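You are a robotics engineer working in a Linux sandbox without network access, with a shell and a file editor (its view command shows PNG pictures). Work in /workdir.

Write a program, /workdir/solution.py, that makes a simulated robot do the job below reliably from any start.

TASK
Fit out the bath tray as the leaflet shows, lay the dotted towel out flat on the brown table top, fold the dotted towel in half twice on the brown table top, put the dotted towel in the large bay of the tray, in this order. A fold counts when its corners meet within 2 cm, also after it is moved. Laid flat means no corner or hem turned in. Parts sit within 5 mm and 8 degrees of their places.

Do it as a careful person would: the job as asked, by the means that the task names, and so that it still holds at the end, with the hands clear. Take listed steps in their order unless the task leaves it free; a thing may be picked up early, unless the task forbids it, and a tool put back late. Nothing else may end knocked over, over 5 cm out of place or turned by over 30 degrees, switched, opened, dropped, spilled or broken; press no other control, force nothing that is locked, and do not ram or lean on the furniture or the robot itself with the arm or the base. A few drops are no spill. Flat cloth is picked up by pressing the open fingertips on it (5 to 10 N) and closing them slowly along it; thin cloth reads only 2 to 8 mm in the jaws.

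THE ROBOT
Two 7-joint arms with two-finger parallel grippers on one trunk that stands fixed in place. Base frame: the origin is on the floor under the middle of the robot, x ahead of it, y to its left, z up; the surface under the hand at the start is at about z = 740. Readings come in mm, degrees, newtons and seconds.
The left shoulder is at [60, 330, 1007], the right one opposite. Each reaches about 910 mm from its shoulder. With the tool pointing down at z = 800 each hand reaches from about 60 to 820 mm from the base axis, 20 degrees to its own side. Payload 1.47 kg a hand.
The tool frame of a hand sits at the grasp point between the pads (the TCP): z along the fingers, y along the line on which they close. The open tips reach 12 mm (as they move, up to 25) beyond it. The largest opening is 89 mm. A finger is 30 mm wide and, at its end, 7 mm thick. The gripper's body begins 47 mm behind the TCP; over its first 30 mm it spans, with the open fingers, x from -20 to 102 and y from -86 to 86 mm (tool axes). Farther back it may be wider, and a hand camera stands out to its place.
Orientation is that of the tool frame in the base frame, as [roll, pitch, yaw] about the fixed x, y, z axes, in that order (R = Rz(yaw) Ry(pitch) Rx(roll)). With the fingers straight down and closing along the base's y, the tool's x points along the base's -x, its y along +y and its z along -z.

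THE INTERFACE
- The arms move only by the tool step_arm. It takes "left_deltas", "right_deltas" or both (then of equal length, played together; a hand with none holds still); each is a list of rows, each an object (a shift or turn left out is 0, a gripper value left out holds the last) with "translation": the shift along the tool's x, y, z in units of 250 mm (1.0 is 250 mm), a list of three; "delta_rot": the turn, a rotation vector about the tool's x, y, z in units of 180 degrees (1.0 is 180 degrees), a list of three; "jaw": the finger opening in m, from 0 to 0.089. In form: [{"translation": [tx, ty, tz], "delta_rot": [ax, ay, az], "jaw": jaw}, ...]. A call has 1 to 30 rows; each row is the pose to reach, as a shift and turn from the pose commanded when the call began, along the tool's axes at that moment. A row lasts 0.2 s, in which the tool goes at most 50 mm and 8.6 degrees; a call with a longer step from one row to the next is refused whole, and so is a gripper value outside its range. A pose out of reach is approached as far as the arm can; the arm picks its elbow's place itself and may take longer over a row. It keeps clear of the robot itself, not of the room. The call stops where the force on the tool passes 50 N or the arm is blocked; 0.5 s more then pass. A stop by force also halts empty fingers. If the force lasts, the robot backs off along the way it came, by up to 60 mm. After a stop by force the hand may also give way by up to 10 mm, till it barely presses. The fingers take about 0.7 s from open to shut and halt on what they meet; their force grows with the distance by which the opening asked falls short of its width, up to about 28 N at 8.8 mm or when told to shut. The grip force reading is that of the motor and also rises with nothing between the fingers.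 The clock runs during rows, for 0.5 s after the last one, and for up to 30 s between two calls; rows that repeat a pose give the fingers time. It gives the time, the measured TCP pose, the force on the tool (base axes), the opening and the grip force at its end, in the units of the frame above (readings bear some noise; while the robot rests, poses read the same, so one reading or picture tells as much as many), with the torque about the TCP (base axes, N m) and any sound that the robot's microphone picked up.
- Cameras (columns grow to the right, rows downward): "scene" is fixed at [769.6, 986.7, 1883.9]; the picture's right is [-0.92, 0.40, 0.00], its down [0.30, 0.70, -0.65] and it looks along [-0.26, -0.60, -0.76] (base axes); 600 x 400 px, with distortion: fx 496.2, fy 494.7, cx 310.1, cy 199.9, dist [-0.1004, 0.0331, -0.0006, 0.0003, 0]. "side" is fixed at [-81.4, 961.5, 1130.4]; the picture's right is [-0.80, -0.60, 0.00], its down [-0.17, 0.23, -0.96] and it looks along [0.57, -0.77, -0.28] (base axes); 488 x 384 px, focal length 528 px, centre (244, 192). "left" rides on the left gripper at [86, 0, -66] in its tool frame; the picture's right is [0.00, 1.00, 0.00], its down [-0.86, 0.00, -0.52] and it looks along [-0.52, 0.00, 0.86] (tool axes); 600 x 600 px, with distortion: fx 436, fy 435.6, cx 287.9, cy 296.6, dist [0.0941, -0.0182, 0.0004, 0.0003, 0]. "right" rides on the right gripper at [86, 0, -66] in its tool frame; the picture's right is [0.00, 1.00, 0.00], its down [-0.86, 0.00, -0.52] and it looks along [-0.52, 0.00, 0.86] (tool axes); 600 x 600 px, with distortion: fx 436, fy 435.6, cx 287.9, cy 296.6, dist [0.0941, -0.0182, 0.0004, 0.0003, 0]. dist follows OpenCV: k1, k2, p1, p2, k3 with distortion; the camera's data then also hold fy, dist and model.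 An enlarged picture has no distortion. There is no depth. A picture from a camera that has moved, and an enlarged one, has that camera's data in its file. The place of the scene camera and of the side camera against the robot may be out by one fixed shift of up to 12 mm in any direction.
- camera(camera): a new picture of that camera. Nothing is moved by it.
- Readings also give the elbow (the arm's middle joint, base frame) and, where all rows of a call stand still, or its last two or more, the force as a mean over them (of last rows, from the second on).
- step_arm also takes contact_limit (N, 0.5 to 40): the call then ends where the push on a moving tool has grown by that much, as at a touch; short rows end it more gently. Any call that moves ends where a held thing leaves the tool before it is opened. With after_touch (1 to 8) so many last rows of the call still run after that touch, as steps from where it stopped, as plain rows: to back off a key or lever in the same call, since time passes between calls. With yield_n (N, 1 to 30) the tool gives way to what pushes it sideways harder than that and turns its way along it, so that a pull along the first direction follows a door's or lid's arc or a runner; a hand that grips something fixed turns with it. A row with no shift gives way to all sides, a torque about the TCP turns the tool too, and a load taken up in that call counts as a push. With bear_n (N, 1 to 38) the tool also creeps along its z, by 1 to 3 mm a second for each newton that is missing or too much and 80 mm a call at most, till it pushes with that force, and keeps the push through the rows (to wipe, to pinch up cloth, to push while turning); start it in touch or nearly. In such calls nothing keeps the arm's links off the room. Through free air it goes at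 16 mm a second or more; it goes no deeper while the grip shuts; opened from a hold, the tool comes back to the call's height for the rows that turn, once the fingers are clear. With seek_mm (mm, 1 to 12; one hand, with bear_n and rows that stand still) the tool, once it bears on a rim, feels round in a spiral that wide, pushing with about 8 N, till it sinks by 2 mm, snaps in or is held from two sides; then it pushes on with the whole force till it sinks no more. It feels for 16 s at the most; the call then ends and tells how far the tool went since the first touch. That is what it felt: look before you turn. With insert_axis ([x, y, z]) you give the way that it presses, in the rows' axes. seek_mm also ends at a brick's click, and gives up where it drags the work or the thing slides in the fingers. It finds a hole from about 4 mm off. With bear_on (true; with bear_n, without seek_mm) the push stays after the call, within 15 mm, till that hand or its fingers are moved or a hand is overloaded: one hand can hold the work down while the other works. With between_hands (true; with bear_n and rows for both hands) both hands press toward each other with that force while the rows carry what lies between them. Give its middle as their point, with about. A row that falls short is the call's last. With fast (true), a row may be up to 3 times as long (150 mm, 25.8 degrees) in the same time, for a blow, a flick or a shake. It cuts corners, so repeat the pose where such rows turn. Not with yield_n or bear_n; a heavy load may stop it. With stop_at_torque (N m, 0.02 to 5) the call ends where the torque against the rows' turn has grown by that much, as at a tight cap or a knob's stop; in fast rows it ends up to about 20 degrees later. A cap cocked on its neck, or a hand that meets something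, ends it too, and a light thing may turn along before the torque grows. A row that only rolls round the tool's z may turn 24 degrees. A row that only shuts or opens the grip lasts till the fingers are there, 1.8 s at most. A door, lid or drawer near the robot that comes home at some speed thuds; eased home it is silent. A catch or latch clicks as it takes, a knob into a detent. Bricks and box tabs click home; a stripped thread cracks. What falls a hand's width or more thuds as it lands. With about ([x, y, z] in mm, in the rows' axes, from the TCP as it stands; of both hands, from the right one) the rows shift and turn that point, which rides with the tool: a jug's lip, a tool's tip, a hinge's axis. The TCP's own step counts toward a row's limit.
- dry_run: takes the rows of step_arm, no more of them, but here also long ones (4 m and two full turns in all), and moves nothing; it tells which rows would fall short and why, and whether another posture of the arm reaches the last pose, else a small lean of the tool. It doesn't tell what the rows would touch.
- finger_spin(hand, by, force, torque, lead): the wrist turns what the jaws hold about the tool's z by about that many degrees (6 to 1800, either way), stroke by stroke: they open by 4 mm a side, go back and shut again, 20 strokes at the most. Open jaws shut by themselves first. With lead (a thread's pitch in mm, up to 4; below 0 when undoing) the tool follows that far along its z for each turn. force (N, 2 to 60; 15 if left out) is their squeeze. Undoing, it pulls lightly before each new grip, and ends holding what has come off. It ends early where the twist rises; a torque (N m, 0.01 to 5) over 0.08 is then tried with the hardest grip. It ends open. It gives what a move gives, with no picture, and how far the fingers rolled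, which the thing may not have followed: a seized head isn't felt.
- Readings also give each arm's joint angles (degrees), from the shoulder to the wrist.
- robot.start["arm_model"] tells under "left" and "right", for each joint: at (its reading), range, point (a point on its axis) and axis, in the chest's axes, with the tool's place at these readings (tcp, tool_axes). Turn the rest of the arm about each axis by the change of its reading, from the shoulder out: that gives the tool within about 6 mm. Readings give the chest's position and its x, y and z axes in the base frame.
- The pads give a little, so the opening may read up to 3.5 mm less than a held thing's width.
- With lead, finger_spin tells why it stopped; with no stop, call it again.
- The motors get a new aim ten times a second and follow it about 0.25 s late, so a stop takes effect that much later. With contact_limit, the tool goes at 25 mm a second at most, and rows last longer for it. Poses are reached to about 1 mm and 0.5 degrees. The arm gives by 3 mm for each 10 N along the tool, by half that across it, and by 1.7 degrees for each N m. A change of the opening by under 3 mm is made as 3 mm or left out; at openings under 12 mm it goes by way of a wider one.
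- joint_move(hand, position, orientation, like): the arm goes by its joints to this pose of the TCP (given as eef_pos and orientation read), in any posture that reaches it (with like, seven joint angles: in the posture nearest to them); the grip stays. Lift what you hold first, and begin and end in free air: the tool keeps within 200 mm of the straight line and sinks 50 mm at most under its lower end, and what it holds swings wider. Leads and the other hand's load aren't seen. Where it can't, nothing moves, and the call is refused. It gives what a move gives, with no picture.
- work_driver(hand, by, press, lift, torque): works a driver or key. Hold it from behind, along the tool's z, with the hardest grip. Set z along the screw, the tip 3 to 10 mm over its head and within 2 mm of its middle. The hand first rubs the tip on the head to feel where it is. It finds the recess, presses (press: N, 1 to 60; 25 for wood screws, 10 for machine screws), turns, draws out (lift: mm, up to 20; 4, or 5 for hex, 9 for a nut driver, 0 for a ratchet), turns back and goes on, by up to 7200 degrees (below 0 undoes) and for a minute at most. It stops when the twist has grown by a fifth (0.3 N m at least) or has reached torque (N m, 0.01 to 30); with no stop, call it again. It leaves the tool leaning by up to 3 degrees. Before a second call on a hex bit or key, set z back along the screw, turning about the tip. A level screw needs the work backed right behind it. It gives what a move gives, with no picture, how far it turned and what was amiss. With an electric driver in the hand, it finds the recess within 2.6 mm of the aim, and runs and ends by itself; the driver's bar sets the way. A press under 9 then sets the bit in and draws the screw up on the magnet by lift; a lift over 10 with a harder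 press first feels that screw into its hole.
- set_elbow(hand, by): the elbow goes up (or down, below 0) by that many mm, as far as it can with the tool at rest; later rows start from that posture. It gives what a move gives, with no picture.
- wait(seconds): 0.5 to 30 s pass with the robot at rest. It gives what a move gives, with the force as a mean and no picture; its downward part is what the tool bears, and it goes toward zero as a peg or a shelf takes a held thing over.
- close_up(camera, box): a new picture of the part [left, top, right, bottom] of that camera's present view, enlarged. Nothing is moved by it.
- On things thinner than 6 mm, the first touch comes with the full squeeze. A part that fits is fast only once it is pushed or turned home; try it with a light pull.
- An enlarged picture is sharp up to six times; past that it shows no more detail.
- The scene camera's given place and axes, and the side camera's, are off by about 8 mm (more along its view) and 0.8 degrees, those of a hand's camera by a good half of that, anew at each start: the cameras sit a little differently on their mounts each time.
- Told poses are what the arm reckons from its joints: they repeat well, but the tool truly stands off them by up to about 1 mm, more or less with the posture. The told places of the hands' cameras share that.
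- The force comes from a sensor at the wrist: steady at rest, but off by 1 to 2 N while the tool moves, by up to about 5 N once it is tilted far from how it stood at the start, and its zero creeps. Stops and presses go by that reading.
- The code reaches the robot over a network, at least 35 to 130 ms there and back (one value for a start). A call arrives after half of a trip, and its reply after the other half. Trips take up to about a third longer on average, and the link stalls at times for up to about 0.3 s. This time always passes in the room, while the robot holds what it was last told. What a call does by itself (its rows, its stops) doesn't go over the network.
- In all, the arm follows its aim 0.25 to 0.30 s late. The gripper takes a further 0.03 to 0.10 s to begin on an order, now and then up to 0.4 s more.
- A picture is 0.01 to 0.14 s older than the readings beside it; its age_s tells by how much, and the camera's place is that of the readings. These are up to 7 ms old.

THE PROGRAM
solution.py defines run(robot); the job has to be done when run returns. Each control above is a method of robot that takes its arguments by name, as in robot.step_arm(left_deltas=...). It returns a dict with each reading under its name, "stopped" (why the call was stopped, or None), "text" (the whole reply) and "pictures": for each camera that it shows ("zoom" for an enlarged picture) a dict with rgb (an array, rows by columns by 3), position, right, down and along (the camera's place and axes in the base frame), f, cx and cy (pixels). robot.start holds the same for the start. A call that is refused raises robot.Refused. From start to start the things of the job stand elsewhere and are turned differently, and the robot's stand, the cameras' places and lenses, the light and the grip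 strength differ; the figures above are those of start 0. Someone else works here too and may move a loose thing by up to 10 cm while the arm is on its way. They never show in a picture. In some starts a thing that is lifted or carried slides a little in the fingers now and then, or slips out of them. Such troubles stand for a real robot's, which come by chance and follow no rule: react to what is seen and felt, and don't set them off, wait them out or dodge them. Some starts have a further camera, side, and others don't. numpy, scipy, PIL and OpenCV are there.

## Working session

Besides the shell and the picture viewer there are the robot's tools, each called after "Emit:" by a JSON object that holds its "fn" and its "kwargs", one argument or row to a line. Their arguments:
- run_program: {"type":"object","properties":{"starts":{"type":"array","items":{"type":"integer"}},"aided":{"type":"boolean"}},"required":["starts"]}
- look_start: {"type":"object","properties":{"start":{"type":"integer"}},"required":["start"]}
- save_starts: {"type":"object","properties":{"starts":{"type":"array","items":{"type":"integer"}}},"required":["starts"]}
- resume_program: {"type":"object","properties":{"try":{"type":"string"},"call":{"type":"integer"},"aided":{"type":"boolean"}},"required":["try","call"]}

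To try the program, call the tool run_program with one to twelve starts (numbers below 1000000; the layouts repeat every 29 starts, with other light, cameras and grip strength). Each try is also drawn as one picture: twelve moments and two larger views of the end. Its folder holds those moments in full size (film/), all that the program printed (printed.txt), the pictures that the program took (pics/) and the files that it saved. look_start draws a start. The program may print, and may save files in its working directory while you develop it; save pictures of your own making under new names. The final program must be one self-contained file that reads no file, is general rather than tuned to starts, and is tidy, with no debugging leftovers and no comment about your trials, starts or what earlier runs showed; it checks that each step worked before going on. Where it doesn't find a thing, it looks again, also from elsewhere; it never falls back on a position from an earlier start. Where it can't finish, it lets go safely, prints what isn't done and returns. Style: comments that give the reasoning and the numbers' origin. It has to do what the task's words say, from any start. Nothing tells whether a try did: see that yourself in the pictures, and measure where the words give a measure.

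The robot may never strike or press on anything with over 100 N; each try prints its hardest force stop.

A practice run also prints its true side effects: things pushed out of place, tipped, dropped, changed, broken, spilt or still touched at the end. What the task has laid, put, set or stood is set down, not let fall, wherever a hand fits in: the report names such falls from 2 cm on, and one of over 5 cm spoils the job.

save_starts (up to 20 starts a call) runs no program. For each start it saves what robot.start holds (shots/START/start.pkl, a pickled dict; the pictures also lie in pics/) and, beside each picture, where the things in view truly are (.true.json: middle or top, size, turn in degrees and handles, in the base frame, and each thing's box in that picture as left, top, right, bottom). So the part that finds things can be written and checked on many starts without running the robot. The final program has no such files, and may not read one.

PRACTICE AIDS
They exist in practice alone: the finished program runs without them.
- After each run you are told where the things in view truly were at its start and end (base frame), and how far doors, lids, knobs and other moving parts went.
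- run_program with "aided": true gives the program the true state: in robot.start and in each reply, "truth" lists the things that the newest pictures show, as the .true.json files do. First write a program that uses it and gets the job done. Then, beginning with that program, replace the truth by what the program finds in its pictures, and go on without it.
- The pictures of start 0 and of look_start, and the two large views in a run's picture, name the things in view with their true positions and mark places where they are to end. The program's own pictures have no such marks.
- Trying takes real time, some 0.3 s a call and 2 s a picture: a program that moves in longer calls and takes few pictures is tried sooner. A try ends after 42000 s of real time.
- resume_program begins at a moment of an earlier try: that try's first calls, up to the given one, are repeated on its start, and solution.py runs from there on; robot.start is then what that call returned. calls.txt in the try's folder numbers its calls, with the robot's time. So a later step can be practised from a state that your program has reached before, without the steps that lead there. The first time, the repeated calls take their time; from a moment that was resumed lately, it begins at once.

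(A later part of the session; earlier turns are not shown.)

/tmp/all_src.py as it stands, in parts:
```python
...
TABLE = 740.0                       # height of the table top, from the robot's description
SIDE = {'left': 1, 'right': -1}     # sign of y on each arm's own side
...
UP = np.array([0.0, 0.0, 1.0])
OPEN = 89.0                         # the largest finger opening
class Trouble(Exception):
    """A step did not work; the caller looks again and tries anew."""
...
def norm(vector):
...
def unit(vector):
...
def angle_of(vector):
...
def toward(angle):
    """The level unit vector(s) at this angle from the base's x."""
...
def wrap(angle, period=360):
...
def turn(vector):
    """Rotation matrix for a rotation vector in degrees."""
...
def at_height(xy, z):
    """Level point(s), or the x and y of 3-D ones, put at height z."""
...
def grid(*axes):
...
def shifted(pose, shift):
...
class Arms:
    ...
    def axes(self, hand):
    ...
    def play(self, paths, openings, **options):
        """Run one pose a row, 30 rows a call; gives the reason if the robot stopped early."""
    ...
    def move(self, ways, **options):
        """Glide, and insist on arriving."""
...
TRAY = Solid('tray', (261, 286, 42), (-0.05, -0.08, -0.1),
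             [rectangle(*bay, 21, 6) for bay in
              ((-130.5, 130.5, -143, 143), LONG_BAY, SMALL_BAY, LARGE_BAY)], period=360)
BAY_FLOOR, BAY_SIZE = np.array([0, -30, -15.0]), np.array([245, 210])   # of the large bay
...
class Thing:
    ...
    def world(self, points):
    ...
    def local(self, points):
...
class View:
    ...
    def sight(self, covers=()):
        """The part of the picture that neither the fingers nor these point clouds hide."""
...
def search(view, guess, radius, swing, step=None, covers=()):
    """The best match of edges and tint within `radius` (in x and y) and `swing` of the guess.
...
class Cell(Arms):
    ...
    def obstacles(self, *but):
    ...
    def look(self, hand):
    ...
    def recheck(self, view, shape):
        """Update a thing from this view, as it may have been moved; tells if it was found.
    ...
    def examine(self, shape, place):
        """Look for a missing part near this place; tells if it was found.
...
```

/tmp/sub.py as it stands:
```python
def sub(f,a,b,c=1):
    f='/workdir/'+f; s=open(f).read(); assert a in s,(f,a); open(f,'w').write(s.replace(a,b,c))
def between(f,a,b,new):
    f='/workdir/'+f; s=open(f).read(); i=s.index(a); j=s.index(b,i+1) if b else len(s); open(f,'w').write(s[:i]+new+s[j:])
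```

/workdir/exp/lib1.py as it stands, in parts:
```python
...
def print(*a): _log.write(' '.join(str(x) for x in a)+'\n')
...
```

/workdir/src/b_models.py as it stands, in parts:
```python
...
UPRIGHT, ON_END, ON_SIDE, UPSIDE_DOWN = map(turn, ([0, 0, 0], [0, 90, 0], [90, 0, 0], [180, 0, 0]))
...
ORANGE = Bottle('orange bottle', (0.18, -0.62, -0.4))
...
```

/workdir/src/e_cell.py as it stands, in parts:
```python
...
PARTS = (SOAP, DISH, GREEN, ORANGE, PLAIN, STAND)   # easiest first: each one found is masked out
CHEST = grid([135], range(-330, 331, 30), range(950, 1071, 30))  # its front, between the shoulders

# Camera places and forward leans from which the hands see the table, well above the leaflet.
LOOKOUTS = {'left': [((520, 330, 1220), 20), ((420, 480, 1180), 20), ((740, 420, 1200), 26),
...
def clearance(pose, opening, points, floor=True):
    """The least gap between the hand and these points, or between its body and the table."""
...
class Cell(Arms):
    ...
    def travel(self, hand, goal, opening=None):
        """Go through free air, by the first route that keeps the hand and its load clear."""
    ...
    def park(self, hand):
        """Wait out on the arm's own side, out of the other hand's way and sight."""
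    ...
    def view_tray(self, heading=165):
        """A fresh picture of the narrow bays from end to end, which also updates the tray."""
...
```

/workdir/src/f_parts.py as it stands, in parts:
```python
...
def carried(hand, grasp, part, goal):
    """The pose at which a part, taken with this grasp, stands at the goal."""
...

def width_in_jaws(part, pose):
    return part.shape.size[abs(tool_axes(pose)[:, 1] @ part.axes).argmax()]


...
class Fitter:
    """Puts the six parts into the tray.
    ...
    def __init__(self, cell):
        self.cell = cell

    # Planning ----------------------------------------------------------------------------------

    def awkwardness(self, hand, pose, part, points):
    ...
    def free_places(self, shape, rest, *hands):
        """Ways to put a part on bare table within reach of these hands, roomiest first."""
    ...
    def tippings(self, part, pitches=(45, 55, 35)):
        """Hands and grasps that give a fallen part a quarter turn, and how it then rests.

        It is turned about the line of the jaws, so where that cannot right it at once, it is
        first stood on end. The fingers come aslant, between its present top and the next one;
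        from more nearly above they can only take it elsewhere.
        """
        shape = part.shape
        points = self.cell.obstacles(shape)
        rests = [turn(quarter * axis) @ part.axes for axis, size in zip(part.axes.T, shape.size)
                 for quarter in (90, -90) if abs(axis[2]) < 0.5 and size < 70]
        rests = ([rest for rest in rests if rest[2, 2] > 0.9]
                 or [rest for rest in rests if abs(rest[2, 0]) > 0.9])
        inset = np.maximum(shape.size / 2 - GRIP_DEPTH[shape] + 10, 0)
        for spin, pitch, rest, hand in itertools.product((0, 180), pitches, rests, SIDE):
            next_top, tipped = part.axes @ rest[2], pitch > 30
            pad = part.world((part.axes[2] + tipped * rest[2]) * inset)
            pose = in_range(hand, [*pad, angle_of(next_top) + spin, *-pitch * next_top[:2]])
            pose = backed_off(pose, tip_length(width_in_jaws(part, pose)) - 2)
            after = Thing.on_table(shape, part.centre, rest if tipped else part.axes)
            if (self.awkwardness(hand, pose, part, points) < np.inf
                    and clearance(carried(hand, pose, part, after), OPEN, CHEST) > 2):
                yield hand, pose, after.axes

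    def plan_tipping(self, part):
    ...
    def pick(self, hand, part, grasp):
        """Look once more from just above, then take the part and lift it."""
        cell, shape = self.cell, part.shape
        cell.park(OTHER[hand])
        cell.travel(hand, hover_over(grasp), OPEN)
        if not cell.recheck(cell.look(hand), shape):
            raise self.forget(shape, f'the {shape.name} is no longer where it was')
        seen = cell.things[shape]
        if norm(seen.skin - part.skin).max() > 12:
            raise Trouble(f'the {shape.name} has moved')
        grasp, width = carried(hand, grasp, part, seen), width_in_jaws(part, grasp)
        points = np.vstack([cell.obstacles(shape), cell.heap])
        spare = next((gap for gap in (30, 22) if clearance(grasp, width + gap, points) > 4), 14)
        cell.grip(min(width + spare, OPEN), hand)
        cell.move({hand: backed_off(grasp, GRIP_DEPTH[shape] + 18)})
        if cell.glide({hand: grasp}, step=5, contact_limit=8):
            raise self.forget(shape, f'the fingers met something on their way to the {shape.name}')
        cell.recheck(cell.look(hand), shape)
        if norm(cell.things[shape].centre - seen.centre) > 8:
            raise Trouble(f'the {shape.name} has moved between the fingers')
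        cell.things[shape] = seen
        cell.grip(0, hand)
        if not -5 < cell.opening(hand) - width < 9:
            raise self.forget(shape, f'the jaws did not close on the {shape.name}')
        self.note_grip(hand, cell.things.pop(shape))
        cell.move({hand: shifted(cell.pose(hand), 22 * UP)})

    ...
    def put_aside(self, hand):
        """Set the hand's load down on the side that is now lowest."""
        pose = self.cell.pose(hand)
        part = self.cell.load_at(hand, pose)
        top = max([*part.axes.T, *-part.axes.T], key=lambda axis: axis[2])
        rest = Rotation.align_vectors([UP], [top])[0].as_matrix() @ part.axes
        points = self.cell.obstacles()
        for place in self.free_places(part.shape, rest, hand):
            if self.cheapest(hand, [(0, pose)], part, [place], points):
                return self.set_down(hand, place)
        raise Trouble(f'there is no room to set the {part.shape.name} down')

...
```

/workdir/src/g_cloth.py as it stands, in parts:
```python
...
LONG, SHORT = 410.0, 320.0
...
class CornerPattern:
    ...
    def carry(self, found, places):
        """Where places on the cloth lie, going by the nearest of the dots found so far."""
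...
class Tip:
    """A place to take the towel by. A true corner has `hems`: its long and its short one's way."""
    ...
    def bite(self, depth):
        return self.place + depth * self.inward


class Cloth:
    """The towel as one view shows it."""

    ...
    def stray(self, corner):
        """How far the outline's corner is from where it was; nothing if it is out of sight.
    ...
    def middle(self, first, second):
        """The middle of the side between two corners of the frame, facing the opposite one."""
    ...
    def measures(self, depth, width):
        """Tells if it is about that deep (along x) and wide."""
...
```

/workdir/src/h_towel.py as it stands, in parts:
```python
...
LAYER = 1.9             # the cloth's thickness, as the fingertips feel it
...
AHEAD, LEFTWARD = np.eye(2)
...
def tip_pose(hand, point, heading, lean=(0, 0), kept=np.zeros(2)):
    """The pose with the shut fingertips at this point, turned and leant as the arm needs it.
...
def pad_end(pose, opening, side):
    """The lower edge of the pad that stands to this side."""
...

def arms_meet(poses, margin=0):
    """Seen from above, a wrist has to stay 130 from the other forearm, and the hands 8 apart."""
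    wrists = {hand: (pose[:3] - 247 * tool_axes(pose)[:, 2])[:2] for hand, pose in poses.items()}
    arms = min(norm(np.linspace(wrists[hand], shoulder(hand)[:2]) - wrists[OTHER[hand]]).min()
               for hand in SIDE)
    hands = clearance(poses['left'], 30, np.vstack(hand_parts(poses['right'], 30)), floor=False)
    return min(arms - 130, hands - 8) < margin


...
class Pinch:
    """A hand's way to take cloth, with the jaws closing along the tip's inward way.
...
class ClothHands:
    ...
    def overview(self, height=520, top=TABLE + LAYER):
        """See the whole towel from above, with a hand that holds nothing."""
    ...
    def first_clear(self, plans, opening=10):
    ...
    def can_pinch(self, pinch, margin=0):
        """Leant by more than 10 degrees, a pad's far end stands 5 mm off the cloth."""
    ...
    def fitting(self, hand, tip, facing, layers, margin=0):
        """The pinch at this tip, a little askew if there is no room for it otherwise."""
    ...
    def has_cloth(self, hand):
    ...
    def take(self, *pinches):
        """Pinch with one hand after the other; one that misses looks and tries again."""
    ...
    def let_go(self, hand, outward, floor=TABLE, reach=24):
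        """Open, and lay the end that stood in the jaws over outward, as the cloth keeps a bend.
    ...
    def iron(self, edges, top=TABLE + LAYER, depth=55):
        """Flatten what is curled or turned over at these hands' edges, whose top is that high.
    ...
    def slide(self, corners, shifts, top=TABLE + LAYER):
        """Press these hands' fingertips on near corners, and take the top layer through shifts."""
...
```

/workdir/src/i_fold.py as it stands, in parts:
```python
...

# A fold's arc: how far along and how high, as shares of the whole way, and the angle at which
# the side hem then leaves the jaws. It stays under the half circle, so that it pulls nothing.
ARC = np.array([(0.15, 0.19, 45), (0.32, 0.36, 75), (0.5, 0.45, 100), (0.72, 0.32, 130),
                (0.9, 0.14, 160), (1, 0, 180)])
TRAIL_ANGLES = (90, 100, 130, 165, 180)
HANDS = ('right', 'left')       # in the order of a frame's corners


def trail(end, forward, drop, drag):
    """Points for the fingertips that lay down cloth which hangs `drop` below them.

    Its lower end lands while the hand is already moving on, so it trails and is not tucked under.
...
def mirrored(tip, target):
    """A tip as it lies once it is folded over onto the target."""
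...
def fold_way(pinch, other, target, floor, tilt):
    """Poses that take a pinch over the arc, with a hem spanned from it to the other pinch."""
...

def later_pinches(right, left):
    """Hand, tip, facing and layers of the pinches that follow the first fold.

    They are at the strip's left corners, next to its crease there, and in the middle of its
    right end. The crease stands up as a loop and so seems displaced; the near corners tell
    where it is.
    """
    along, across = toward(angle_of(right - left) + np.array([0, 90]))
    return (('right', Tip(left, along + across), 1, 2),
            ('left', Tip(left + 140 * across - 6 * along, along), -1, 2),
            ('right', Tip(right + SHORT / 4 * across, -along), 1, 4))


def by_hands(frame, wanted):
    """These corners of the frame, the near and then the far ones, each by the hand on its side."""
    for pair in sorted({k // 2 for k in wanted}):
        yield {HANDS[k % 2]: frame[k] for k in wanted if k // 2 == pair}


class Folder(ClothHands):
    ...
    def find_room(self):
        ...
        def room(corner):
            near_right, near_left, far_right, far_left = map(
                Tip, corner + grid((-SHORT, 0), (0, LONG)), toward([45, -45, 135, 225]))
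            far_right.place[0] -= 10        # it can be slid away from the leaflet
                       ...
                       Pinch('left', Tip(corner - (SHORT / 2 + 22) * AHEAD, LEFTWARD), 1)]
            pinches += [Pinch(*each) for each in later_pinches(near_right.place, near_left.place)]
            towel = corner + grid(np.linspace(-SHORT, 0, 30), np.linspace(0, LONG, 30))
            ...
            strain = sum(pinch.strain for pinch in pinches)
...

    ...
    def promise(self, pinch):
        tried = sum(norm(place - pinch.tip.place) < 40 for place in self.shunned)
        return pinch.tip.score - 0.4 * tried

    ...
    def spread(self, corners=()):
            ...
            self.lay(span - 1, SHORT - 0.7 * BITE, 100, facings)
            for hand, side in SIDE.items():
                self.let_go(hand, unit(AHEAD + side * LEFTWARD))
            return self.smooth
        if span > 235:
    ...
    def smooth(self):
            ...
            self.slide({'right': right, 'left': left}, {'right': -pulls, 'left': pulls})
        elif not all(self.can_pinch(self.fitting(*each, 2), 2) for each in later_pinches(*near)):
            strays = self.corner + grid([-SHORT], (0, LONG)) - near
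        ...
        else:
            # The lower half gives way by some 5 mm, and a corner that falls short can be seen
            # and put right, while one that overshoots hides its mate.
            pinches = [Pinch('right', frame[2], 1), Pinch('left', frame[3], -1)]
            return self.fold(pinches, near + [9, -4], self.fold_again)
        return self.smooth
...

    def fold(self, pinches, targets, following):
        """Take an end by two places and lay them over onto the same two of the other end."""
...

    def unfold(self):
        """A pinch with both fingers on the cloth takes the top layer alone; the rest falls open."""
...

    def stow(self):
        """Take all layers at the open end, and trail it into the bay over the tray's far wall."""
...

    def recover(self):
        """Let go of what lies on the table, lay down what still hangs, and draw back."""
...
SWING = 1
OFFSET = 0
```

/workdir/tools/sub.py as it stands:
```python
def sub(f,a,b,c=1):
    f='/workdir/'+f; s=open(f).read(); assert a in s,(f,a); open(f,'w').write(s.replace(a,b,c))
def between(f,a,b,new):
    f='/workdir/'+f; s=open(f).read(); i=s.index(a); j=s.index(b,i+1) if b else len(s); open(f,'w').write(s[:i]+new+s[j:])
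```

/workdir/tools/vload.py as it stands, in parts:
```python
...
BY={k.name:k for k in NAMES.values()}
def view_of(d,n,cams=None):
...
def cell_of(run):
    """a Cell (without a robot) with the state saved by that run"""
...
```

View /tmp/v/a.png

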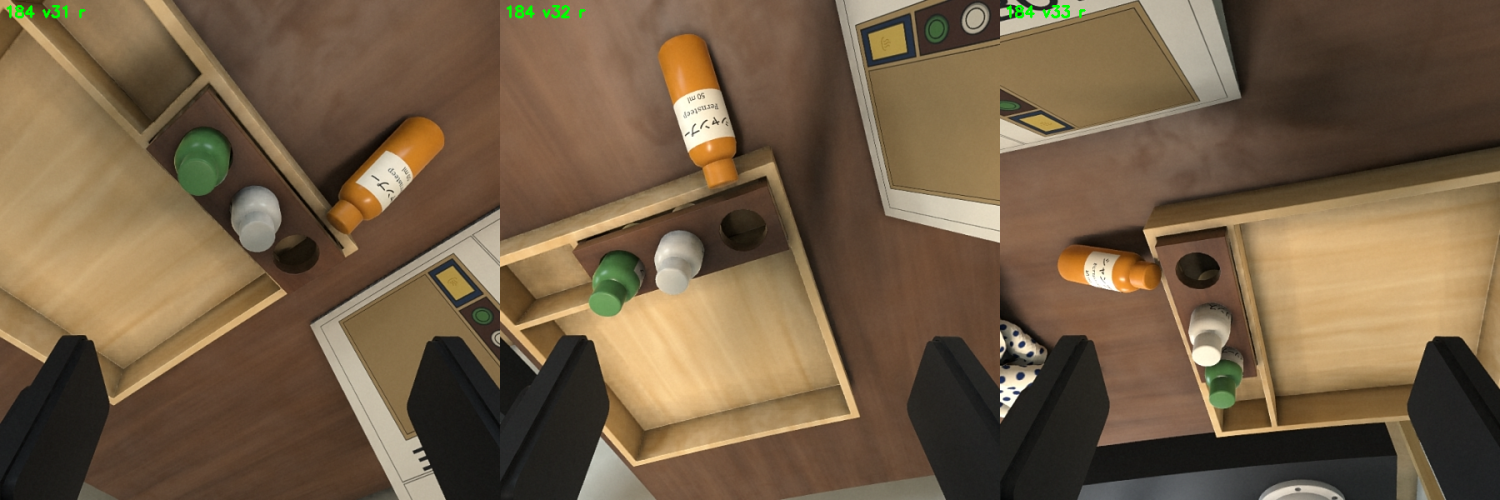

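```bash
cd /workdir && cat src/b_models.py; cat tools/tipt.py | head -40
```

```text
# ---------------------------------------------------------------------------------------------
# The rigid things
#
# Each shape has its origin at its middle, x along its length and z up. Sizes were measured in
# pictures. A tint is log(red / green), log(blue / green) and the least log(green), all taken
# against the table's, which cancels a camera's colour cast.
# ---------------------------------------------------------------------------------------------

WHITE = (-0.20, 0.12, 0.25)

# The ways in which a part may come to rest, as its axes.
UPRIGHT, ON_END, ON_SIDE, UPSIDE_DOWN = map(turn, ([0, 0, 0], [0, 90, 0], [90, 0, 0], [180, 0, 0]))


def line(start, end, spacing=4.0):
    """Edge samples [x, y, z, direction] along a straight edge, clear of its ends."""
    start, end = np.array(start, float), np.array(end, float)
    count = max(int(norm(end - start) / spacing), 1)
    share = (np.arange(count)[:, None] + 1) / (count + 1)
    return np.hstack([start + share * (end - start), np.tile(unit(end - start), (count, 1))])


def rectangle(x0, x1, y0, y1, z, spacing=4.0):
    ring = [(x0, y0, z), (x1, y0, z), (x1, y1, z), (x0, y1, z)]
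    return np.vstack([line(ring[k - 1], ring[k], spacing) for k in range(4)])


def circle(x, z, radius):
    angles = np.arange(0, 360, 15)
    return np.hstack([at_height(radius * toward(angles) + [x, 0], z),
                      at_height(toward(angles + 90), 0)])


def block_edges(block):
    (x0, y0, z0), (x1, y1, z1) = block
    posts = [line((x, y, z0), (x, y, z1)) for x in (x0, x1) for y in (y0, y1)]
    return np.vstack([rectangle(x0, x1, y0, y1, z0), rectangle(x0, x1, y0, y1, z1), *posts])


class Solid:
    """A shape made of square blocks, each given by its lowest and highest corner."""

    def __init__(self, name, size, tint, edges, blocks=(), rests=(), period=180):
        self.name, self.size, self.tint = name, np.array(size, float), tint
        self.rests = (UPRIGHT, *rests)
        self.edges, self.blocks, self.period = np.vstack(edges), np.array(blocks, float), period
        self.skin = grid(*[np.linspace(-s / 2, s / 2, int(s / 10) + 2) for s in size])
        self.skin = self.skin[(abs(self.skin) > self.size / 2 - 0.1).any(1)]

    def edges_from(self, eye):
        """The edge samples that no block hides from this eye point."""
        points = self.edges[:, :3]
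        free = np.ones(len(points), bool)
        for low, high in self.blocks:
            walls = (np.array([low + 0.2, high - 0.2])[:, None] - points) / (eye - points + 1e-9)
            free &= walls.max(0).min(1) < np.maximum(walls.min(0).max(1), 0)
        return self.edges[free]


def bridge(name, length, plate, leg, rounding, tint, marks):
    """A plate 52 wide on two end legs, 50 high in all; a rounded edge shows farther in."""
    end, side, under = length / 2 - rounding, 26 - rounding / 2, 25 - plate
    blocks = [((-end, -side, under), (end, side, 25)),
              ((-end, -side, -25), (leg - end, side, under)),
              ((end - leg, -side, -25), (end, side, under))]
    return Solid(name, (length, 52, 50), tint, [*map(block_edges, blocks), *marks], blocks,
                 (ON_END, ON_SIDE, UPSIDE_DOWN))


class Bottle:
    """A round body with a sloping shoulder and a narrower cap."""
    size = np.array([32.0, 32.0, 90.0])
    period = 0
    rests = (UPRIGHT, ON_END, UPSIDE_DOWN)
    blocks = ()
    profile = ((-45, 16), (21, 16), (31, 10.5), (45, 10.5))     # height and radius

    def __init__(self, name, tint):
        self.name, self.tint = name, tint
        heights = np.linspace(-45, 45, 12)
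        radii = np.interp(heights, *zip(*self.profile))
        self.skin = np.vstack([circle(0, z, radius)[::2, :3] for z, radius in zip(heights, radii)])

    def edges_from(self, eye):
        """The outline as seen from this eye point, and the rim of the end that faces it."""
        foot, shoulder_top, neck, top = self.profile
        edges = []
        for (z0, radius), (z1, _) in ((foot, shoulder_top), (neck, top)):
            graze = np.degrees(np.arccos(min(radius / (norm(eye[:2]) + 1e-9), 1)))
            if graze > 40:
                for side in radius * toward(angle_of(eye) + np.array([-graze, graze])):
                    edges.append(line((*side, z0), (*side, z1)))
        for z, radius in (foot, top):
            rim = circle(0, z, radius)
            edges.append(rim if eye[2] / z > 1 else rim[rim[:, :2] @ eye[:2] > radius ** 2])
        return np.vstack(edges)


HOLE_PITCH = 48.4
STAND = bridge('bottle stand', 149, 12, 8, 0, None,
               [circle(k * HOLE_PITCH, z, 16.8) for k in (-1, 0, 1) for z in (13, 25)])
DISH = bridge('soap dish', 87, 14, 7, 1.2, (-0.40, 0.42, -1.5),
              [rectangle(-33.1, 33.1, -20.6, 20.6, 25)])
SOAP_BLOCK = ((-31.2, -18.7, -12), (31.2, 18.7, 12))    # a little small, for its rounded edges
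SOAP = Solid('soap', (63, 38, 26), (-0.10, -0.35, 0.2), [block_edges(SOAP_BLOCK)], [SOAP_BLOCK],
             (ON_END, ON_SIDE))
GREEN = Bottle('green bottle', (-0.52, -0.19, -0.7))
PLAIN = Bottle('white bottle', WHITE)
ORANGE = Bottle('orange bottle', (0.18, -0.62, -0.4))

# The bays as x0, x1, y0, y1 in the tray's axes.
LONG_BAY, SMALL_BAY = (-28.3, 122.5, 81, 135), (-122.5, -34.3, 81, 135)
LARGE_BAY = (-122.5, 122.5, -135, 75)
TRAY = Solid('tray', (261, 286, 42), (-0.05, -0.08, -0.1),
             [rectangle(*bay, 21, 6) for bay in
              ((-130.5, 130.5, -143, 143), LONG_BAY, SMALL_BAY, LARGE_BAY)], period=360)
BAY_FLOOR, BAY_SIZE = np.array([0, -30, -15.0]), np.array([245, 210])   # of the large bay
TRAY_WALLS = ([grid((x, x + 8), (-143, 143), (-21, 21)) for x in (-130.5, 122.5)]
              + [grid((-130.5, 130.5), (y, y + 8), (-21, 21)) for y in (-143, 74, 135)])
TRAY.skin = TRAY.skin[(abs(TRAY.skin - BAY_FLOOR)[:, :2] > BAY_SIZE / 2 - 4).any(1)]


class Thing:
    """A shape at a place, `sunk` so deep in a seat; `score` is how well a picture bore it out."""

    def __init__(self, shape, centre, axes, sunk=0.0):
        self.shape, self.centre, self.axes = shape, np.array(centre, float), axes
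        self.sunk, self.score = sunk, -1.0

    @classmethod
    def on_table(cls, shape, xy, axes):
        return cls(shape, at_height(xy, TABLE + abs(axes[2]) @ shape.size / 2), axes)

    @property
    def yaw(self):
        return angle_of(self.axes[:, 0])

    @property
    def is_upright(self):
        return self.axes[2, 2] > 0.9

    @property
    def period(self):
        """The turn about the vertical after which it looks the same; 0 if it always does."""
        return self.shape.period if abs(self.axes[2, 2]) > 0.9 else 360

    @property
    def skin(self):
        return self.world(self.shape.skin)

    def world(self, points):
        return self.centre + np.asarray(points) @ self.axes.T

    def local(self, points):
        return (points - self.centre) @ self.axes

    def moved(self, shift, spin=(0, 0, 0)):
        return Thing(self.shape, self.centre + shift, turn(spin) @ self.axes, self.sunk)

    def riding(self, before, after):
        """Where this is once what it sits in has gone from one place to another."""
        return Thing(self.shape, after.world(before.local(self.centre)),
                     after.axes @ before.axes.T @ self.axes, self.sunk)
"""offline: how often can a fallen part be righted and fitted (planning only)"""
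exec(open('/workdir/tools/mock.py').read())
import traceback; np.set_printoptions(suppress=True)
rng=np.random.default_rng(int(sys.argv[1]))
steps={s[0]:s for s in LEAFLET_STEPS}
for shape in (STAND,GREEN,DISH,SOAP):
  for ri,rest in enumerate(shape.rests[1:]):
    out=[]
    for trial in range(int(sys.argv[2])):
        k=rng.choice(list(CASES)); case=CASES[k]; r,c=mock_cell(*case); F=Fitter(c); [c.things.pop(s) for s in list(steps)[list(steps).index(shape)+1:]]
        c.heap=at_height(grid(np.arange(60,300,15)+case[0],np.arange(130,400,15)+case[1]),780)
        while True:
            xy=np.array([case[0]+rng.uniform(50,330),case[1]+rng.uniform(0,650)]); yaw=rng.uniform(0,360)
            part=Thing.on_table(shape,xy,turn(UP*yaw)@rest)
            if cKDTree(np.vstack([c.obstacles(shape),c.heap])[:,:2]).query(part.skin[:,:2])[0].min()>8: break
        t0=time.time(); res=''
        try:
            for n in range(5):
                c.things[shape]=part; seat=F.seat(*steps[shape]); base=steps[shape][1]
                if part.is_upright and F.plan_fitting(part,seat,base): res+='F'; break
                hand,grasp,spot=F.plan_hand_over(part,seat,base) if part.is_upright else F.plan_tipping(part)
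                res+=('h' if part.is_upright else 't')+hand[0]
                c.recheck=lambda *a: True; c.look=lambda h: None
                _g=Arms.grip
                def grip(o,h): _g(c,o or width_in_jaws(part,grasp),h)
                c.grip=grip; _gl=Arms.glide; c.glide=lambda w,step=45.,opening=None,**k: _gl(c,w,step,opening)
                F.pick(hand,part,grasp); F.set_down(hand,spot); part=spot
                L=[l for l in r.log if ' gap ' not in l and ' hands ' not in l]; r.log.clear(); res+='!'+L[0][5:] if L else ''
        except Trouble as e: res+=' X '+str(e)[:22]+traceback.extract_tb(sys.exc_info()[2])[1].name+(f' {c.pose(hand).round()} {grasp.round()} {carried(hand,grasp,part,spot).round()}' if 'clear' in str(e) else '')
        except Exception: traceback.print_exc(); res+=' EXC'
        out.append(f'{res} ({time.time()-t0:.0f}s)'+('' if res.endswith('F') else f' L{k} {xy.round()} y{yaw:.0f}'))
    print(shape.name,ri+1,*[o.split(' (')[0] if 'F (' in o else o for o in out],sep='\n    ' if 0 else ' | ',flush=True)
```

```bash
cd /workdir && python3 - <<'EOF'
exec(open('tools/sub.py').read())
sub('src/b_models.py',"    rests = (UPRIGHT, ON_END, UPSIDE_DOWN)\n","    rests = (UPRIGHT, ON_END, UPSIDE_DOWN, turn([0, 62, 0]))    # the last: cap on the tray's rim\n")
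sub('src/f_parts.py','''def width_in_jaws(''','''def settled(axes):
    """These axes, levelled so that the side that is lowest lies flat."""
    top = max([*axes.T, *-axes.T], key=lambda axis: axis[2])
    return Rotation.align_vectors([UP], [top])[0].as_matrix() @ axes


def width_in_jaws(''')
sub('src/f_parts.py','''        rests = [turn(quarter * axis) @ part.axes for axis, size in zip(part.axes.T, shape.size)
                 for quarter in (90, -90) if abs(axis[2]) < 0.5 and size < 70]
''','''        rests = [settled(turn(quarter * axis) @ part.axes) for quarter in (90, -90)
                 for axis, size in zip(part.axes.T, shape.size) if abs(axis[2]) < 0.5 and size < 70]
''')
sub('src/f_parts.py',"rest if tipped else part.axes)","rest if tipped else settled(part.axes))")
sub('src/f_parts.py','''        top = max([*part.axes.T, *-part.axes.T], key=lambda axis: axis[2])
        rest = Rotation.align_vectors([UP], [top])[0].as_matrix() @ part.axes
        points = self.cell.obstacles()
        for place in self.free_places(part.shape, rest, hand):''','''        points = self.cell.obstacles()
        for place in self.free_places(part.shape, settled(part.axes), hand):''')
sub('src/f_parts.py','''        cell.recheck(cell.look(hand), shape)
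        if norm(cell.things[shape].centre - seen.centre) > 8:
            raise Trouble(f'the {shape.name} has moved between the fingers')
''','''        # So close up a part may go unrecognised. The jaws tell if a bottle is gone, but not if
        # a long part has been shifted along them.
        if not cell.recheck(cell.look(hand), shape) and shape.period and shape not in self.doubted:
            self.doubted.add(shape)
            raise Trouble(f'the {shape.name} does not show between the fingers')
        if norm(cell.things[shape].centre - seen.centre) > 8:
            raise Trouble(f'the {shape.name} has moved between the fingers')
''')
sub('src/f_parts.py','''        self.cell = cell

''','''        self.cell = cell
        self.doubted = set()    # the parts that were once looked at anew for being unsure

''')
EOF
cat > /tmp/t_lean.py <<'EOF'
exec(open('/workdir/tools/vload.py').read())
d='036_start184'; c=cell_of(d); V=[view_of(d,n) for n in (31,32,33)]; c.things=V[0].things; c.heap=np.array([[600,300,760.]])
c.park=lambda h:None; c.circle_over=lambda *a: V
t0=time.time(); print(c.examine(ORANGE,np.array([512.,-330,892])),time.time()-t0); t=c.things[ORANGE]; print(t.centre,t.axes[:,2],t.score)
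F=Fitter(c); h,g,p=F.plan_tipping(t); print(h,g,p.centre,p.axes[:,2],carried(h,g,t,p))
# a flat-lying bottle must not be taken for a leaning one
import re
for d in ('036_start190','035_start145','035_start149','035_start158'):
    L=open(f'runs/{d}/log.txt').read().split('\n')
    for i,l in enumerate(L):
        if m:=re.search(r'> examine (\w+ bottle) (\[.*\])',l):
            j=next(k for k in range(i,len(L)) if 'examined' in L[k]); ns=[int(re.search(r'view(\d+)',x)[1]) for x in L[i:j] if '  look' in x]
            c=cell_of(d); V=[view_of(d,n) for n in ns]; c.things=V[0].things; c.park=lambda h:None; c.circle_over=lambda *a: V; s=BY[m[1]]
            if c.examine(s,np.array(eval(m[2]))): t=c.things[s]; print(d,t.centre,t.axes[:,2],round(t.score,2),L[j].split('true')[-1])
EOF
python3 /tmp/t_lean.py
```

```text
True 5.743222951889038
[ 520.68 -219.44  775.25] [-0.02 -0.88  0.47] 0.8506858878014084
right [ 520.6  -222.34  799.35  -91.55   -0.     -0.  ] [ 420. -135.  756.] [-0.03 -1.   -0.  ] [ 419.62 -148.87  775.91  -91.55    0.76   27.99]
036_start190 [500.37 427.86 756.  ] [ 0.28 -0.96  0.  ] 1.12 [500.0,428.0,756.0] y106.0 t90
035_start145 [438.32 -13.69 756.  ] [-0.13  0.99 -0.  ] 0.98 [440.0,-13.0,756.0] y97.0 t90
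035_start158 [521.49 119.54 785.  ] [0. 0. 1.] 0.94 [521.0,120.0,785.0] y178.0 t0
035_start158 [586.7  104.16 756.  ] [ 0.15 -0.99  0.  ] 0.95 [587.0,104.0,756.0] y-81.0 t90
```

```bash
cd /workdir
python3 - <<'EOF'
exec(open('tools/sub.py').read())
f='src/i_fold.py'
between(f,"# A fold's arc","TRAIL_ANGLES",'''# A fold's arc: how far along and how high, as shares of the whole way, and the angle at which
# the side hem then leaves the jaws. It stays under the half circle, so that it pulls nothing,
# but ends close to it, so that the upper half is not drawn over the lower one.
ARC = np.array([(0.15, 0.19, 45), (0.32, 0.36, 75), (0.5, 0.45, 100), (0.72, 0.4, 130),
                (0.9, 0.25, 160), (0.98, 0.1, 175), (1, 0, 180)])

# Ways to get a finger under the folded towel: the hand's lean, by how much the towel overhangs
# the table, and how deep the finger goes. The lesser ones are for a table close to the robot.
SCOOPS = ((45, 38, 38), (35, 30, 25), (24, 23, 17))
GRIP_PLACE = 75         # from the folded towel's corners, along its near hem
''')
between(f,"def later_pinches","def by_hands",'''def second_pinches(right, left):
    """Hand, tip and facing for the second fold: at the strip's left end, by its hems and its crease.

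    The crease stands up as a loop and so seems displaced; the near corners tell where it is.
    """
    along, across = toward(angle_of(right - left) + np.array([0, 90]))
    return (('right', Tip(left + 20 * across, along) if SQUARE else Tip(left, along + across), 1),
            ('left', Tip(left + 140 * across - 6 * along, along), -1))


def scoop_way(edge, y, lean, overhang, depth):
    """Poses that take the lower, open finger round the overhanging hems and up under them."""
    outside, under = -overhang - 5, min(depth * np.tan(np.radians(lean)) - overhang - 3, -6)
    marks = ((outside, 70), (outside, -depth / 2), (under, -depth), (under, 0), (-2, 8))
    return [with_pad_at([edge + ahead, y, TABLE + height], [-90, lean, 0], OPEN, -AHEAD)
            for ahead, height in marks]


''')
sub(f,"pinches += [Pinch(*each) for each in later_pinches(near_right.place, near_left.place)]",
      "pinches += [Pinch(*each, 2) for each in second_pinches(near_right.place, near_left.place)]")
sub(f,"not all(self.can_pinch(self.fitting(*each, 2), 2) for each in later_pinches(*near)):","not all(self.can_pinch(self.fitting(*each, 2, 2), 2) for each in second_pinches(*near)):")
sub(f,"< 40 for place in self.shunned","< 55 for place in self.shunned")
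sub(f,'''            for hand, side in SIDE.items():
                self.let_go(hand, unit(AHEAD + side * LEFTWARD))
''','''            # If it does not lie flat now, one of these two was no true corner.
            self.shunned = [cell.place(hand)[:2] for hand in SIDE] * 3
            for hand, side in SIDE.items():
                self.let_go(hand, unit(AHEAD + side * LEFTWARD))
''')
sub(f,'''            # The lower half gives way by some 5 mm, and a corner that falls short can be seen
            # and put right, while one that overshoots hides its mate.
''','''            # A corner that falls a little short leaves its mate in sight. The upper half ends
            # farther right, as it is to be the inner one at the next fold's moving end.
''')
sub(f,"self.fold(pinches, near + [9, -4], self.fold_again)","self.fold(pinches, near + [5, -3], frame[:2], self.fold_again)")
between(f,"    def fold(self, pinches","    def unfold",'''    def fold(self, pinches, targets, mates, following):
        """Take an end by two places and lay them over onto the same two of the other end.

        The half that stays is dragged along by up to 20 mm, so the hands look where its corners,
        the mates, have got to: on their way down, and once more from there.
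        """
        cell, layers = self.cell, pinches[0].layers
        floor = TABLE + layers * LAYER
        ways = self.first_clear({pinch.hand: fold_way(pinch, other, target, floor, tilt)
                                 for pinch, other, target in zip(pinches, pinches[::-1], targets)}
                                for tilt in (0.7 / layers, 0.3 / layers, 0))
        self.take(*map(self.made_room_for, pinches))
        self.carry({hand: way[:-2] for hand, way in ways.items()})
        shifts = np.zeros((2, 2))
        for again in range(3):
            strays = [Cloth(cell.look(hand), mate.place, 110).stray(mate.moved(shift))
                      for hand, mate, shift in zip(HANDS, mates, shifts)]
            if again and norm(strays).max() < 4:
                break
            shifts += strays
            self.carry({hand: [shifted(pose, [*shift, 0]) for pose in ways[hand][-2:]]
                        for hand, shift in zip(HANDS, shifts)})
        self.centre = self.centre + (targets[0] - pinches[0].tip.place) / 4
        self.retry, self.touch_ups = following, []
        ends = {pinch.hand: mirrored(pinch.tip, target).moved(shift)
                for pinch, target, shift in zip(pinches, targets, shifts)}
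        for pinch in pinches[::-1]:
            self.let_go(pinch.hand, -ends[pinch.hand].inward, floor, SWING * (pinch.bite - 12))
        self.iron(ends, floor + layers * LAYER, pinches[0].bite + 28)
        return following

    def fold_again(self):
        """Fold the strip's left end over: its two corners in one hand, its crease in the other."""
        cloth = self.overview(440, TABLE + 2 * LAYER)
        if not cloth.measures(SHORT / 2, LONG):
            return self.unfold
        frame = cloth.frame()
        right, left = frame[0].place, frame[1].place
        along, across = toward(angle_of(right - left) + np.array([0, 90]))
        pinches = [self.fitting(*each, 2) for each in second_pinches(right, left)]
        targets = [right + 20 * SQUARE * across, right + 145 * across + 3 * along]
        return self.fold(pinches, targets, frame[:1], self.stow)

''')
between(f,"    def stow","    def recover",'''    # Stowing -----------------------------------------------------------------------------------

    def scoop(self, way):
        """Go this way with open jaws, then shut them with the lower finger staying where it is."""
        cell, pose = self.cell, way[-1]
        cell.park('left')
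        cell.travel('right', way[0], OPEN)
        cell.move({'right': way[1:]}, step=12)
        anchor, openings = pad_end(pose, OPEN, -AHEAD), np.r_[np.linspace(OPEN, 0, 14), 0, 0]
        cell.play({'right': [with_pad_at(anchor, pose[3:], opening, -AHEAD)
                             for opening in (OPEN, *openings[:-1])]}, openings)
        if not self.has_cloth('right'):
            raise Trouble('the right hand does not get hold of the folded towel')
        self.holds['right'] = Pinch('right', Tip(anchor[:2], AHEAD), -1, 4)

    def stow(self):
        """Slide the hems out over the table's edge, take them by their faces, and lay it in the bay.

        A pinch from above would shift the four layers against each other, or miss the lowest.
        The towel is trailed in over the tray's right wall, so that its end is not tucked under.
        """
        cell, top = self.cell, TABLE + 4 * LAYER
        cloth = self.overview(340, top)
        if not cloth.measures(SHORT / 2, LONG / 2):
            return self.unfold
        hem, edge, tray = cloth.middle(0, 1), cell.table_edge, cell.things[TRAY]
        y = cloth.frame()[0].place[1] + GRIP_PLACE
        lean, wanted, depth = next((scoop for scoop in SCOOPS if min(
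            clearance(pose, OPEN, PLATE, floor=False) for pose in scoop_way(edge, y, *scoop)) > 0),
            SCOOPS[-1])
        overhang = edge - cloth.outline[abs(cloth.outline[:, 1] - y) < 20, 0].min()
        if abs(overhang - wanted) > 5:
            shift = (overhang - wanted) * AHEAD
            self.slide({'right': hem.moved(45 * hem.inward)}, {'right': [shift]}, top)
            self.centre = self.centre + shift
            return self.stow
        cell.view_tray()
        tray = cell.things[TRAY]
        floor = tray.world(BAY_FLOOR)
        way = [tip_pose('right', np.array([edge + ahead, y, TABLE + height]), -90, (share * lean, 0))
               for ahead, height, share in ((30, 60, 0.5), (60, 140, 0), (80, 290, 0))]
        marks = ((-135, 285), (-135, 153), (-75, 125), (-10, 75), (25, 38), (40, 22))
        heading = wrap(tray.yaw) - 180 - angle_of(hem.inward)
        way += [tip_pose('right', floor + tray.axes @ [GRIP_PLACE - LONG / 4, aside, height], heading)
                for aside, height in marks]
        self.first_clear([{'right': way[1:]}])
        self.scoop(scoop_way(edge, y, lean, overhang, depth))
        self.carry({'right': way})
        self.centre, self.retry, self.touch_ups = floor[:2], self.inspect, []
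        self.let_go('right', tray.axes[:2, 1], floor[2] + 15, 0)
        return self.inspect

    def inspect(self):
        """The folded towel has to lie whole within the bay."""
        tray = self.cell.things[TRAY]
        floor = tray.world(BAY_FLOOR)
        top = floor[2] + 4 * LAYER
        cloth = self.overview(400, top)
        if not cloth.measures(LONG / 2, SHORT / 2):
            return self.unfold
        beyond = abs(tray.local(at_height(cloth.outline, top)) - BAY_FLOOR)[:, :2] - BAY_SIZE / 2
        if beyond.max() < 4:
            return None
        self.slide({'right': Tip(self.centre - 34 * AHEAD, AHEAD)},
                   {'right': [floor[:2] - self.centre]}, top)
        return self.inspect

''')
sub(f,"OFFSET = 0","SQUARE = 1")
sub('src/g_cloth.py','''        return self.place + depth * self.inward
''','''        return self.place + depth * self.inward

    def moved(self, shift):
        return Tip(self.place + shift, self.inward)
''')
sub('src/h_towel.py','''def arms_meet(''','''def with_pad_at(point, attitude, opening, side):
    """The pose with this heading and lean that has that edge at the point."""
    pose = np.array([*point, *attitude], float)
    return shifted(pose, point - pad_end(pose, opening, side))


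def arms_meet(''')
sub('src/e_cell.py','''between the shoulders
''','''between the shoulders
PLATE = grid(range(30, 151, 10), range(-330, 331, 10), [TABLE])  # on which the arms stand
''')
EOF
cat tools/mock.py
```

```text
"""kinematic stand-in for the robot: catches coding errors and infeasible plans before a long run"""
exec(open('/workdir/tools/vload.py').read())
class Mock:
    class Refused(Exception): pass
    def __init__(s, edge, ty):
        s.p={'left':np.array([460,270,1031,180,0,0.]),'right':np.array([460,-270,1031,-180,0,0.])}; s.w={h:88.7 for h in SIDE}; s.t=0; s.n=0
        s.towel=(np.array([edge+175,ty+260]),3,(320,410)); s.spans=[]; s.log=[]
        s.start=s.reply(); s.start['pictures']={}
    def reply(s,stopped=None):
        r={'stopped':stopped,'time_s':s.t,'text':''}
        for h,p in s.p.items():
            r.update({h+'_eef_pos':p[:3].tolist(),h+'_orientation':Rotation.from_matrix(tool_axes(p)).as_euler('xyz',degrees=True).tolist(),h+'_gripper_width':s.w[h],h+'_contact_force':[0,0,3],h+'_finger_force':0,h+'_elbow':(shoulder(h)+[0,0,297]).tolist(),h+'_joint angles':[0]*6+[wrist_roll(h,p)]})
        return r
    def step_arm(s,contact_limit=None,**k):
        base={h:s.p[h].copy() for h in SIDE if h+'_deltas' in k}; s.t+=.6; s.n+=1
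        for i in range(len(k[next(iter(base))+'_deltas'])):
            s.t+=.2
            for h,b in base.items():
                row=k[h+'_deltas'][i]; A=tool_axes(b)
                q=pose_from(b[:3]+A@np.array(row.get('translation',[0,0,0]))*250,A@turn(np.array(row.get('delta_rot',[0,0,0]))*180),s.p[h][3])
                ang=np.degrees(Rotation.from_matrix(tool_axes(q)@tool_axes(s.p[h]).T).magnitude())
                if norm((q-s.p[h])[:3])>50*(1+2*k.get('fast',0)) or ang>8.6*(1+2*k.get('fast',0)): raise s.Refused(f'row {i} too long')
                if not 0<spare_reach(h,q)<520 or abs(wrist_roll(h,q))>172: s.log.append(f'call {s.n} {h} {q.round()} spare {spare_reach(h,q):.0f} roll {wrist_roll(h,q):.0f}')
                s.p[h]=q
                if 'jaw' in row: s.w[h]=max(row['jaw']*1000,2.5)
            g=clearance(s.p['left'],s.w['left'],np.vstack(hand_parts(s.p['right'],s.w['right'])))
            if g<8: s.log.append(f'call {s.n} hands {g:.0f} {s.p["left"].round()} {s.p["right"].round()} {s.w}')
            W={h:(p[:3]-247*tool_axes(p)[:,2]) for h,p in s.p.items()}; g=min(norm((np.linspace(W[h],shoulder(h))-W[OTHER[h]])[:,:2]).min() for h in SIDE)
            if g<118: s.log.append(f'call {s.n} arms {g:.0f} {s.p["left"].round()} {s.p["right"].round()}')
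            for h in base:
                g=clearance(s.p[h],s.w[h],s.cell.obstacles())
                if g<2: s.log.append(f'call {s.n} {h} {s.p[h].round()} gap {g:.0f}')
            if contact_limit and len(base)==2 and s.spans and norm((s.p['left']-s.p['right'])[:3])>s.spans[0]: s.spans.pop(0); return s.reply('touch')
            if contact_limit and any(s.p[h][2]-tip_length(s.w[h])<TABLE+2 for h in base): return s.reply('touch')
        return s.reply()
    def joint_move(s,hand,position,orientation,like):
        s.p[hand]=in_range(hand,pose_from(position,Rotation.from_euler('xyz',orientation,degrees=True).as_matrix(),0)); return s.reply()
    def wait(s,seconds): return s.reply()
    def camera(s,camera):
        p=s.p[camera]; A=tool_axes(p); pic=dict(position=p[:3]+A@LENS,right=A@[0,1,0],down=A@[-.857,0,-.515],along=A@[-.515,0,.857],f=436,cx=300,cy=300)
        x,y=np.meshgrid(*[(np.arange(1200)+.5-600)/872]*2); d=x[...,None]*pic['right']+y[...,None]*pic['down']+pic['along']
        P=(pic['position']+d*((743-pic['position'][2])/np.minimum(d[...,2:],-.01)))[...,:2]-s.towel[0]
        v=P@toward(s.towel[1])+s.towel[2][0]/2; u=P@toward(s.towel[1]+90)+s.towel[2][1]/2
        inside=(u>0)&(v>0)&(v<s.towel[2][0])&(u<s.towel[2][1]); odd=u//13.666%2
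        dot=(np.hypot(u%13.666-6.83,(v+6.83*odd)%13.666-6.83)<3.3)&(v>3.5)&(v<s.towel[2][0]-3.5)
        im=np.where(inside[...,None],np.where(dot[...,None],[30,45,95],[235,230,215]),[130,92,70]).astype(np.uint8)
        pic['rgb']=cv2.GaussianBlur(cv2.resize(im,(600,600),interpolation=cv2.INTER_AREA),(0,0),.6)
        r=s.reply(); r['pictures']={camera:pic}; return r
def mock_cell(edge,ty,footR,footL):
    r=Mock(edge,ty); c=r.cell=Cell(r); c.table_edge=edge; c.things[TRAY]=Thing(TRAY,[edge+180,ty-143,761],np.eye(3))
    for st in LEAFLET_STEPS: c.things[st[0]]=Fitter(c).seat(*st)
    a,b=np.add(footR,[edge,ty]),np.add(footL,[edge,ty]); sh,ac=grid(np.linspace(0,1,22),np.linspace(-212,212,30)).T
    c.leaflet=np.vstack([np.stack([sh*155,ac,sh*265],1),np.stack([sh*193,ac,0*sh],1)])@turn(UP*(angle_of(b-a)-90)).T+at_height((a+b)/2,TABLE)
    c.walls=np.vstack([grid([edge+700], np.arange(ty-513, 800, 40), range(740,1400,40)),grid(np.arange(100, edge+700, 40), [ty-513], range(740,1400,40))])
    c.heap=at_height([r.towel[0]],760)
    for cam in c.cameras.values(): cam.table_tones=tones(np.array([130,92,70.]))
    return r,c
CASES=pickle.load(open('/workdir/tools/rooms.pkl','rb'))
```

```bash
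cd /workdir && ls runs | grep -E "^0(28|29|30|31)" ; grep -n -i -E "short|blocked|stopp" runs/030*/log.txt | cut -c1-260 | head -20; python3 - <<'EOF'
from PIL import Image
import glob
fs=['start0/pics/000_scene.png']+sorted(glob.glob('shots/2/pics/*scene.png'))[:1]+sorted(glob.glob('shots/16/pics/*scene.png'))[:1]+sorted(glob.glob('shots/10/pics/*scene.png'))[:1]
ims=[Image.open(f).convert('RGB').resize((750,500)) for f in fs]
o=Image.new('RGB',(1500,1000))
for k,i in enumerate(ims): o.paste(i,(750*(k%2),500*(k//2)))
o.save('/tmp/v/a.png'); print(fs)
EOF
```

```text
028_start21
029_start21
030_start21
031_start21
32:    stopped = self.call('step_arm', **rows, **options)['stopped']
['start0/pics/000_scene.png', 'shots/2/pics/000_scene.png', 'shots/16/pics/000_scene.png', 'shots/10/pics/000_scene.png']
```

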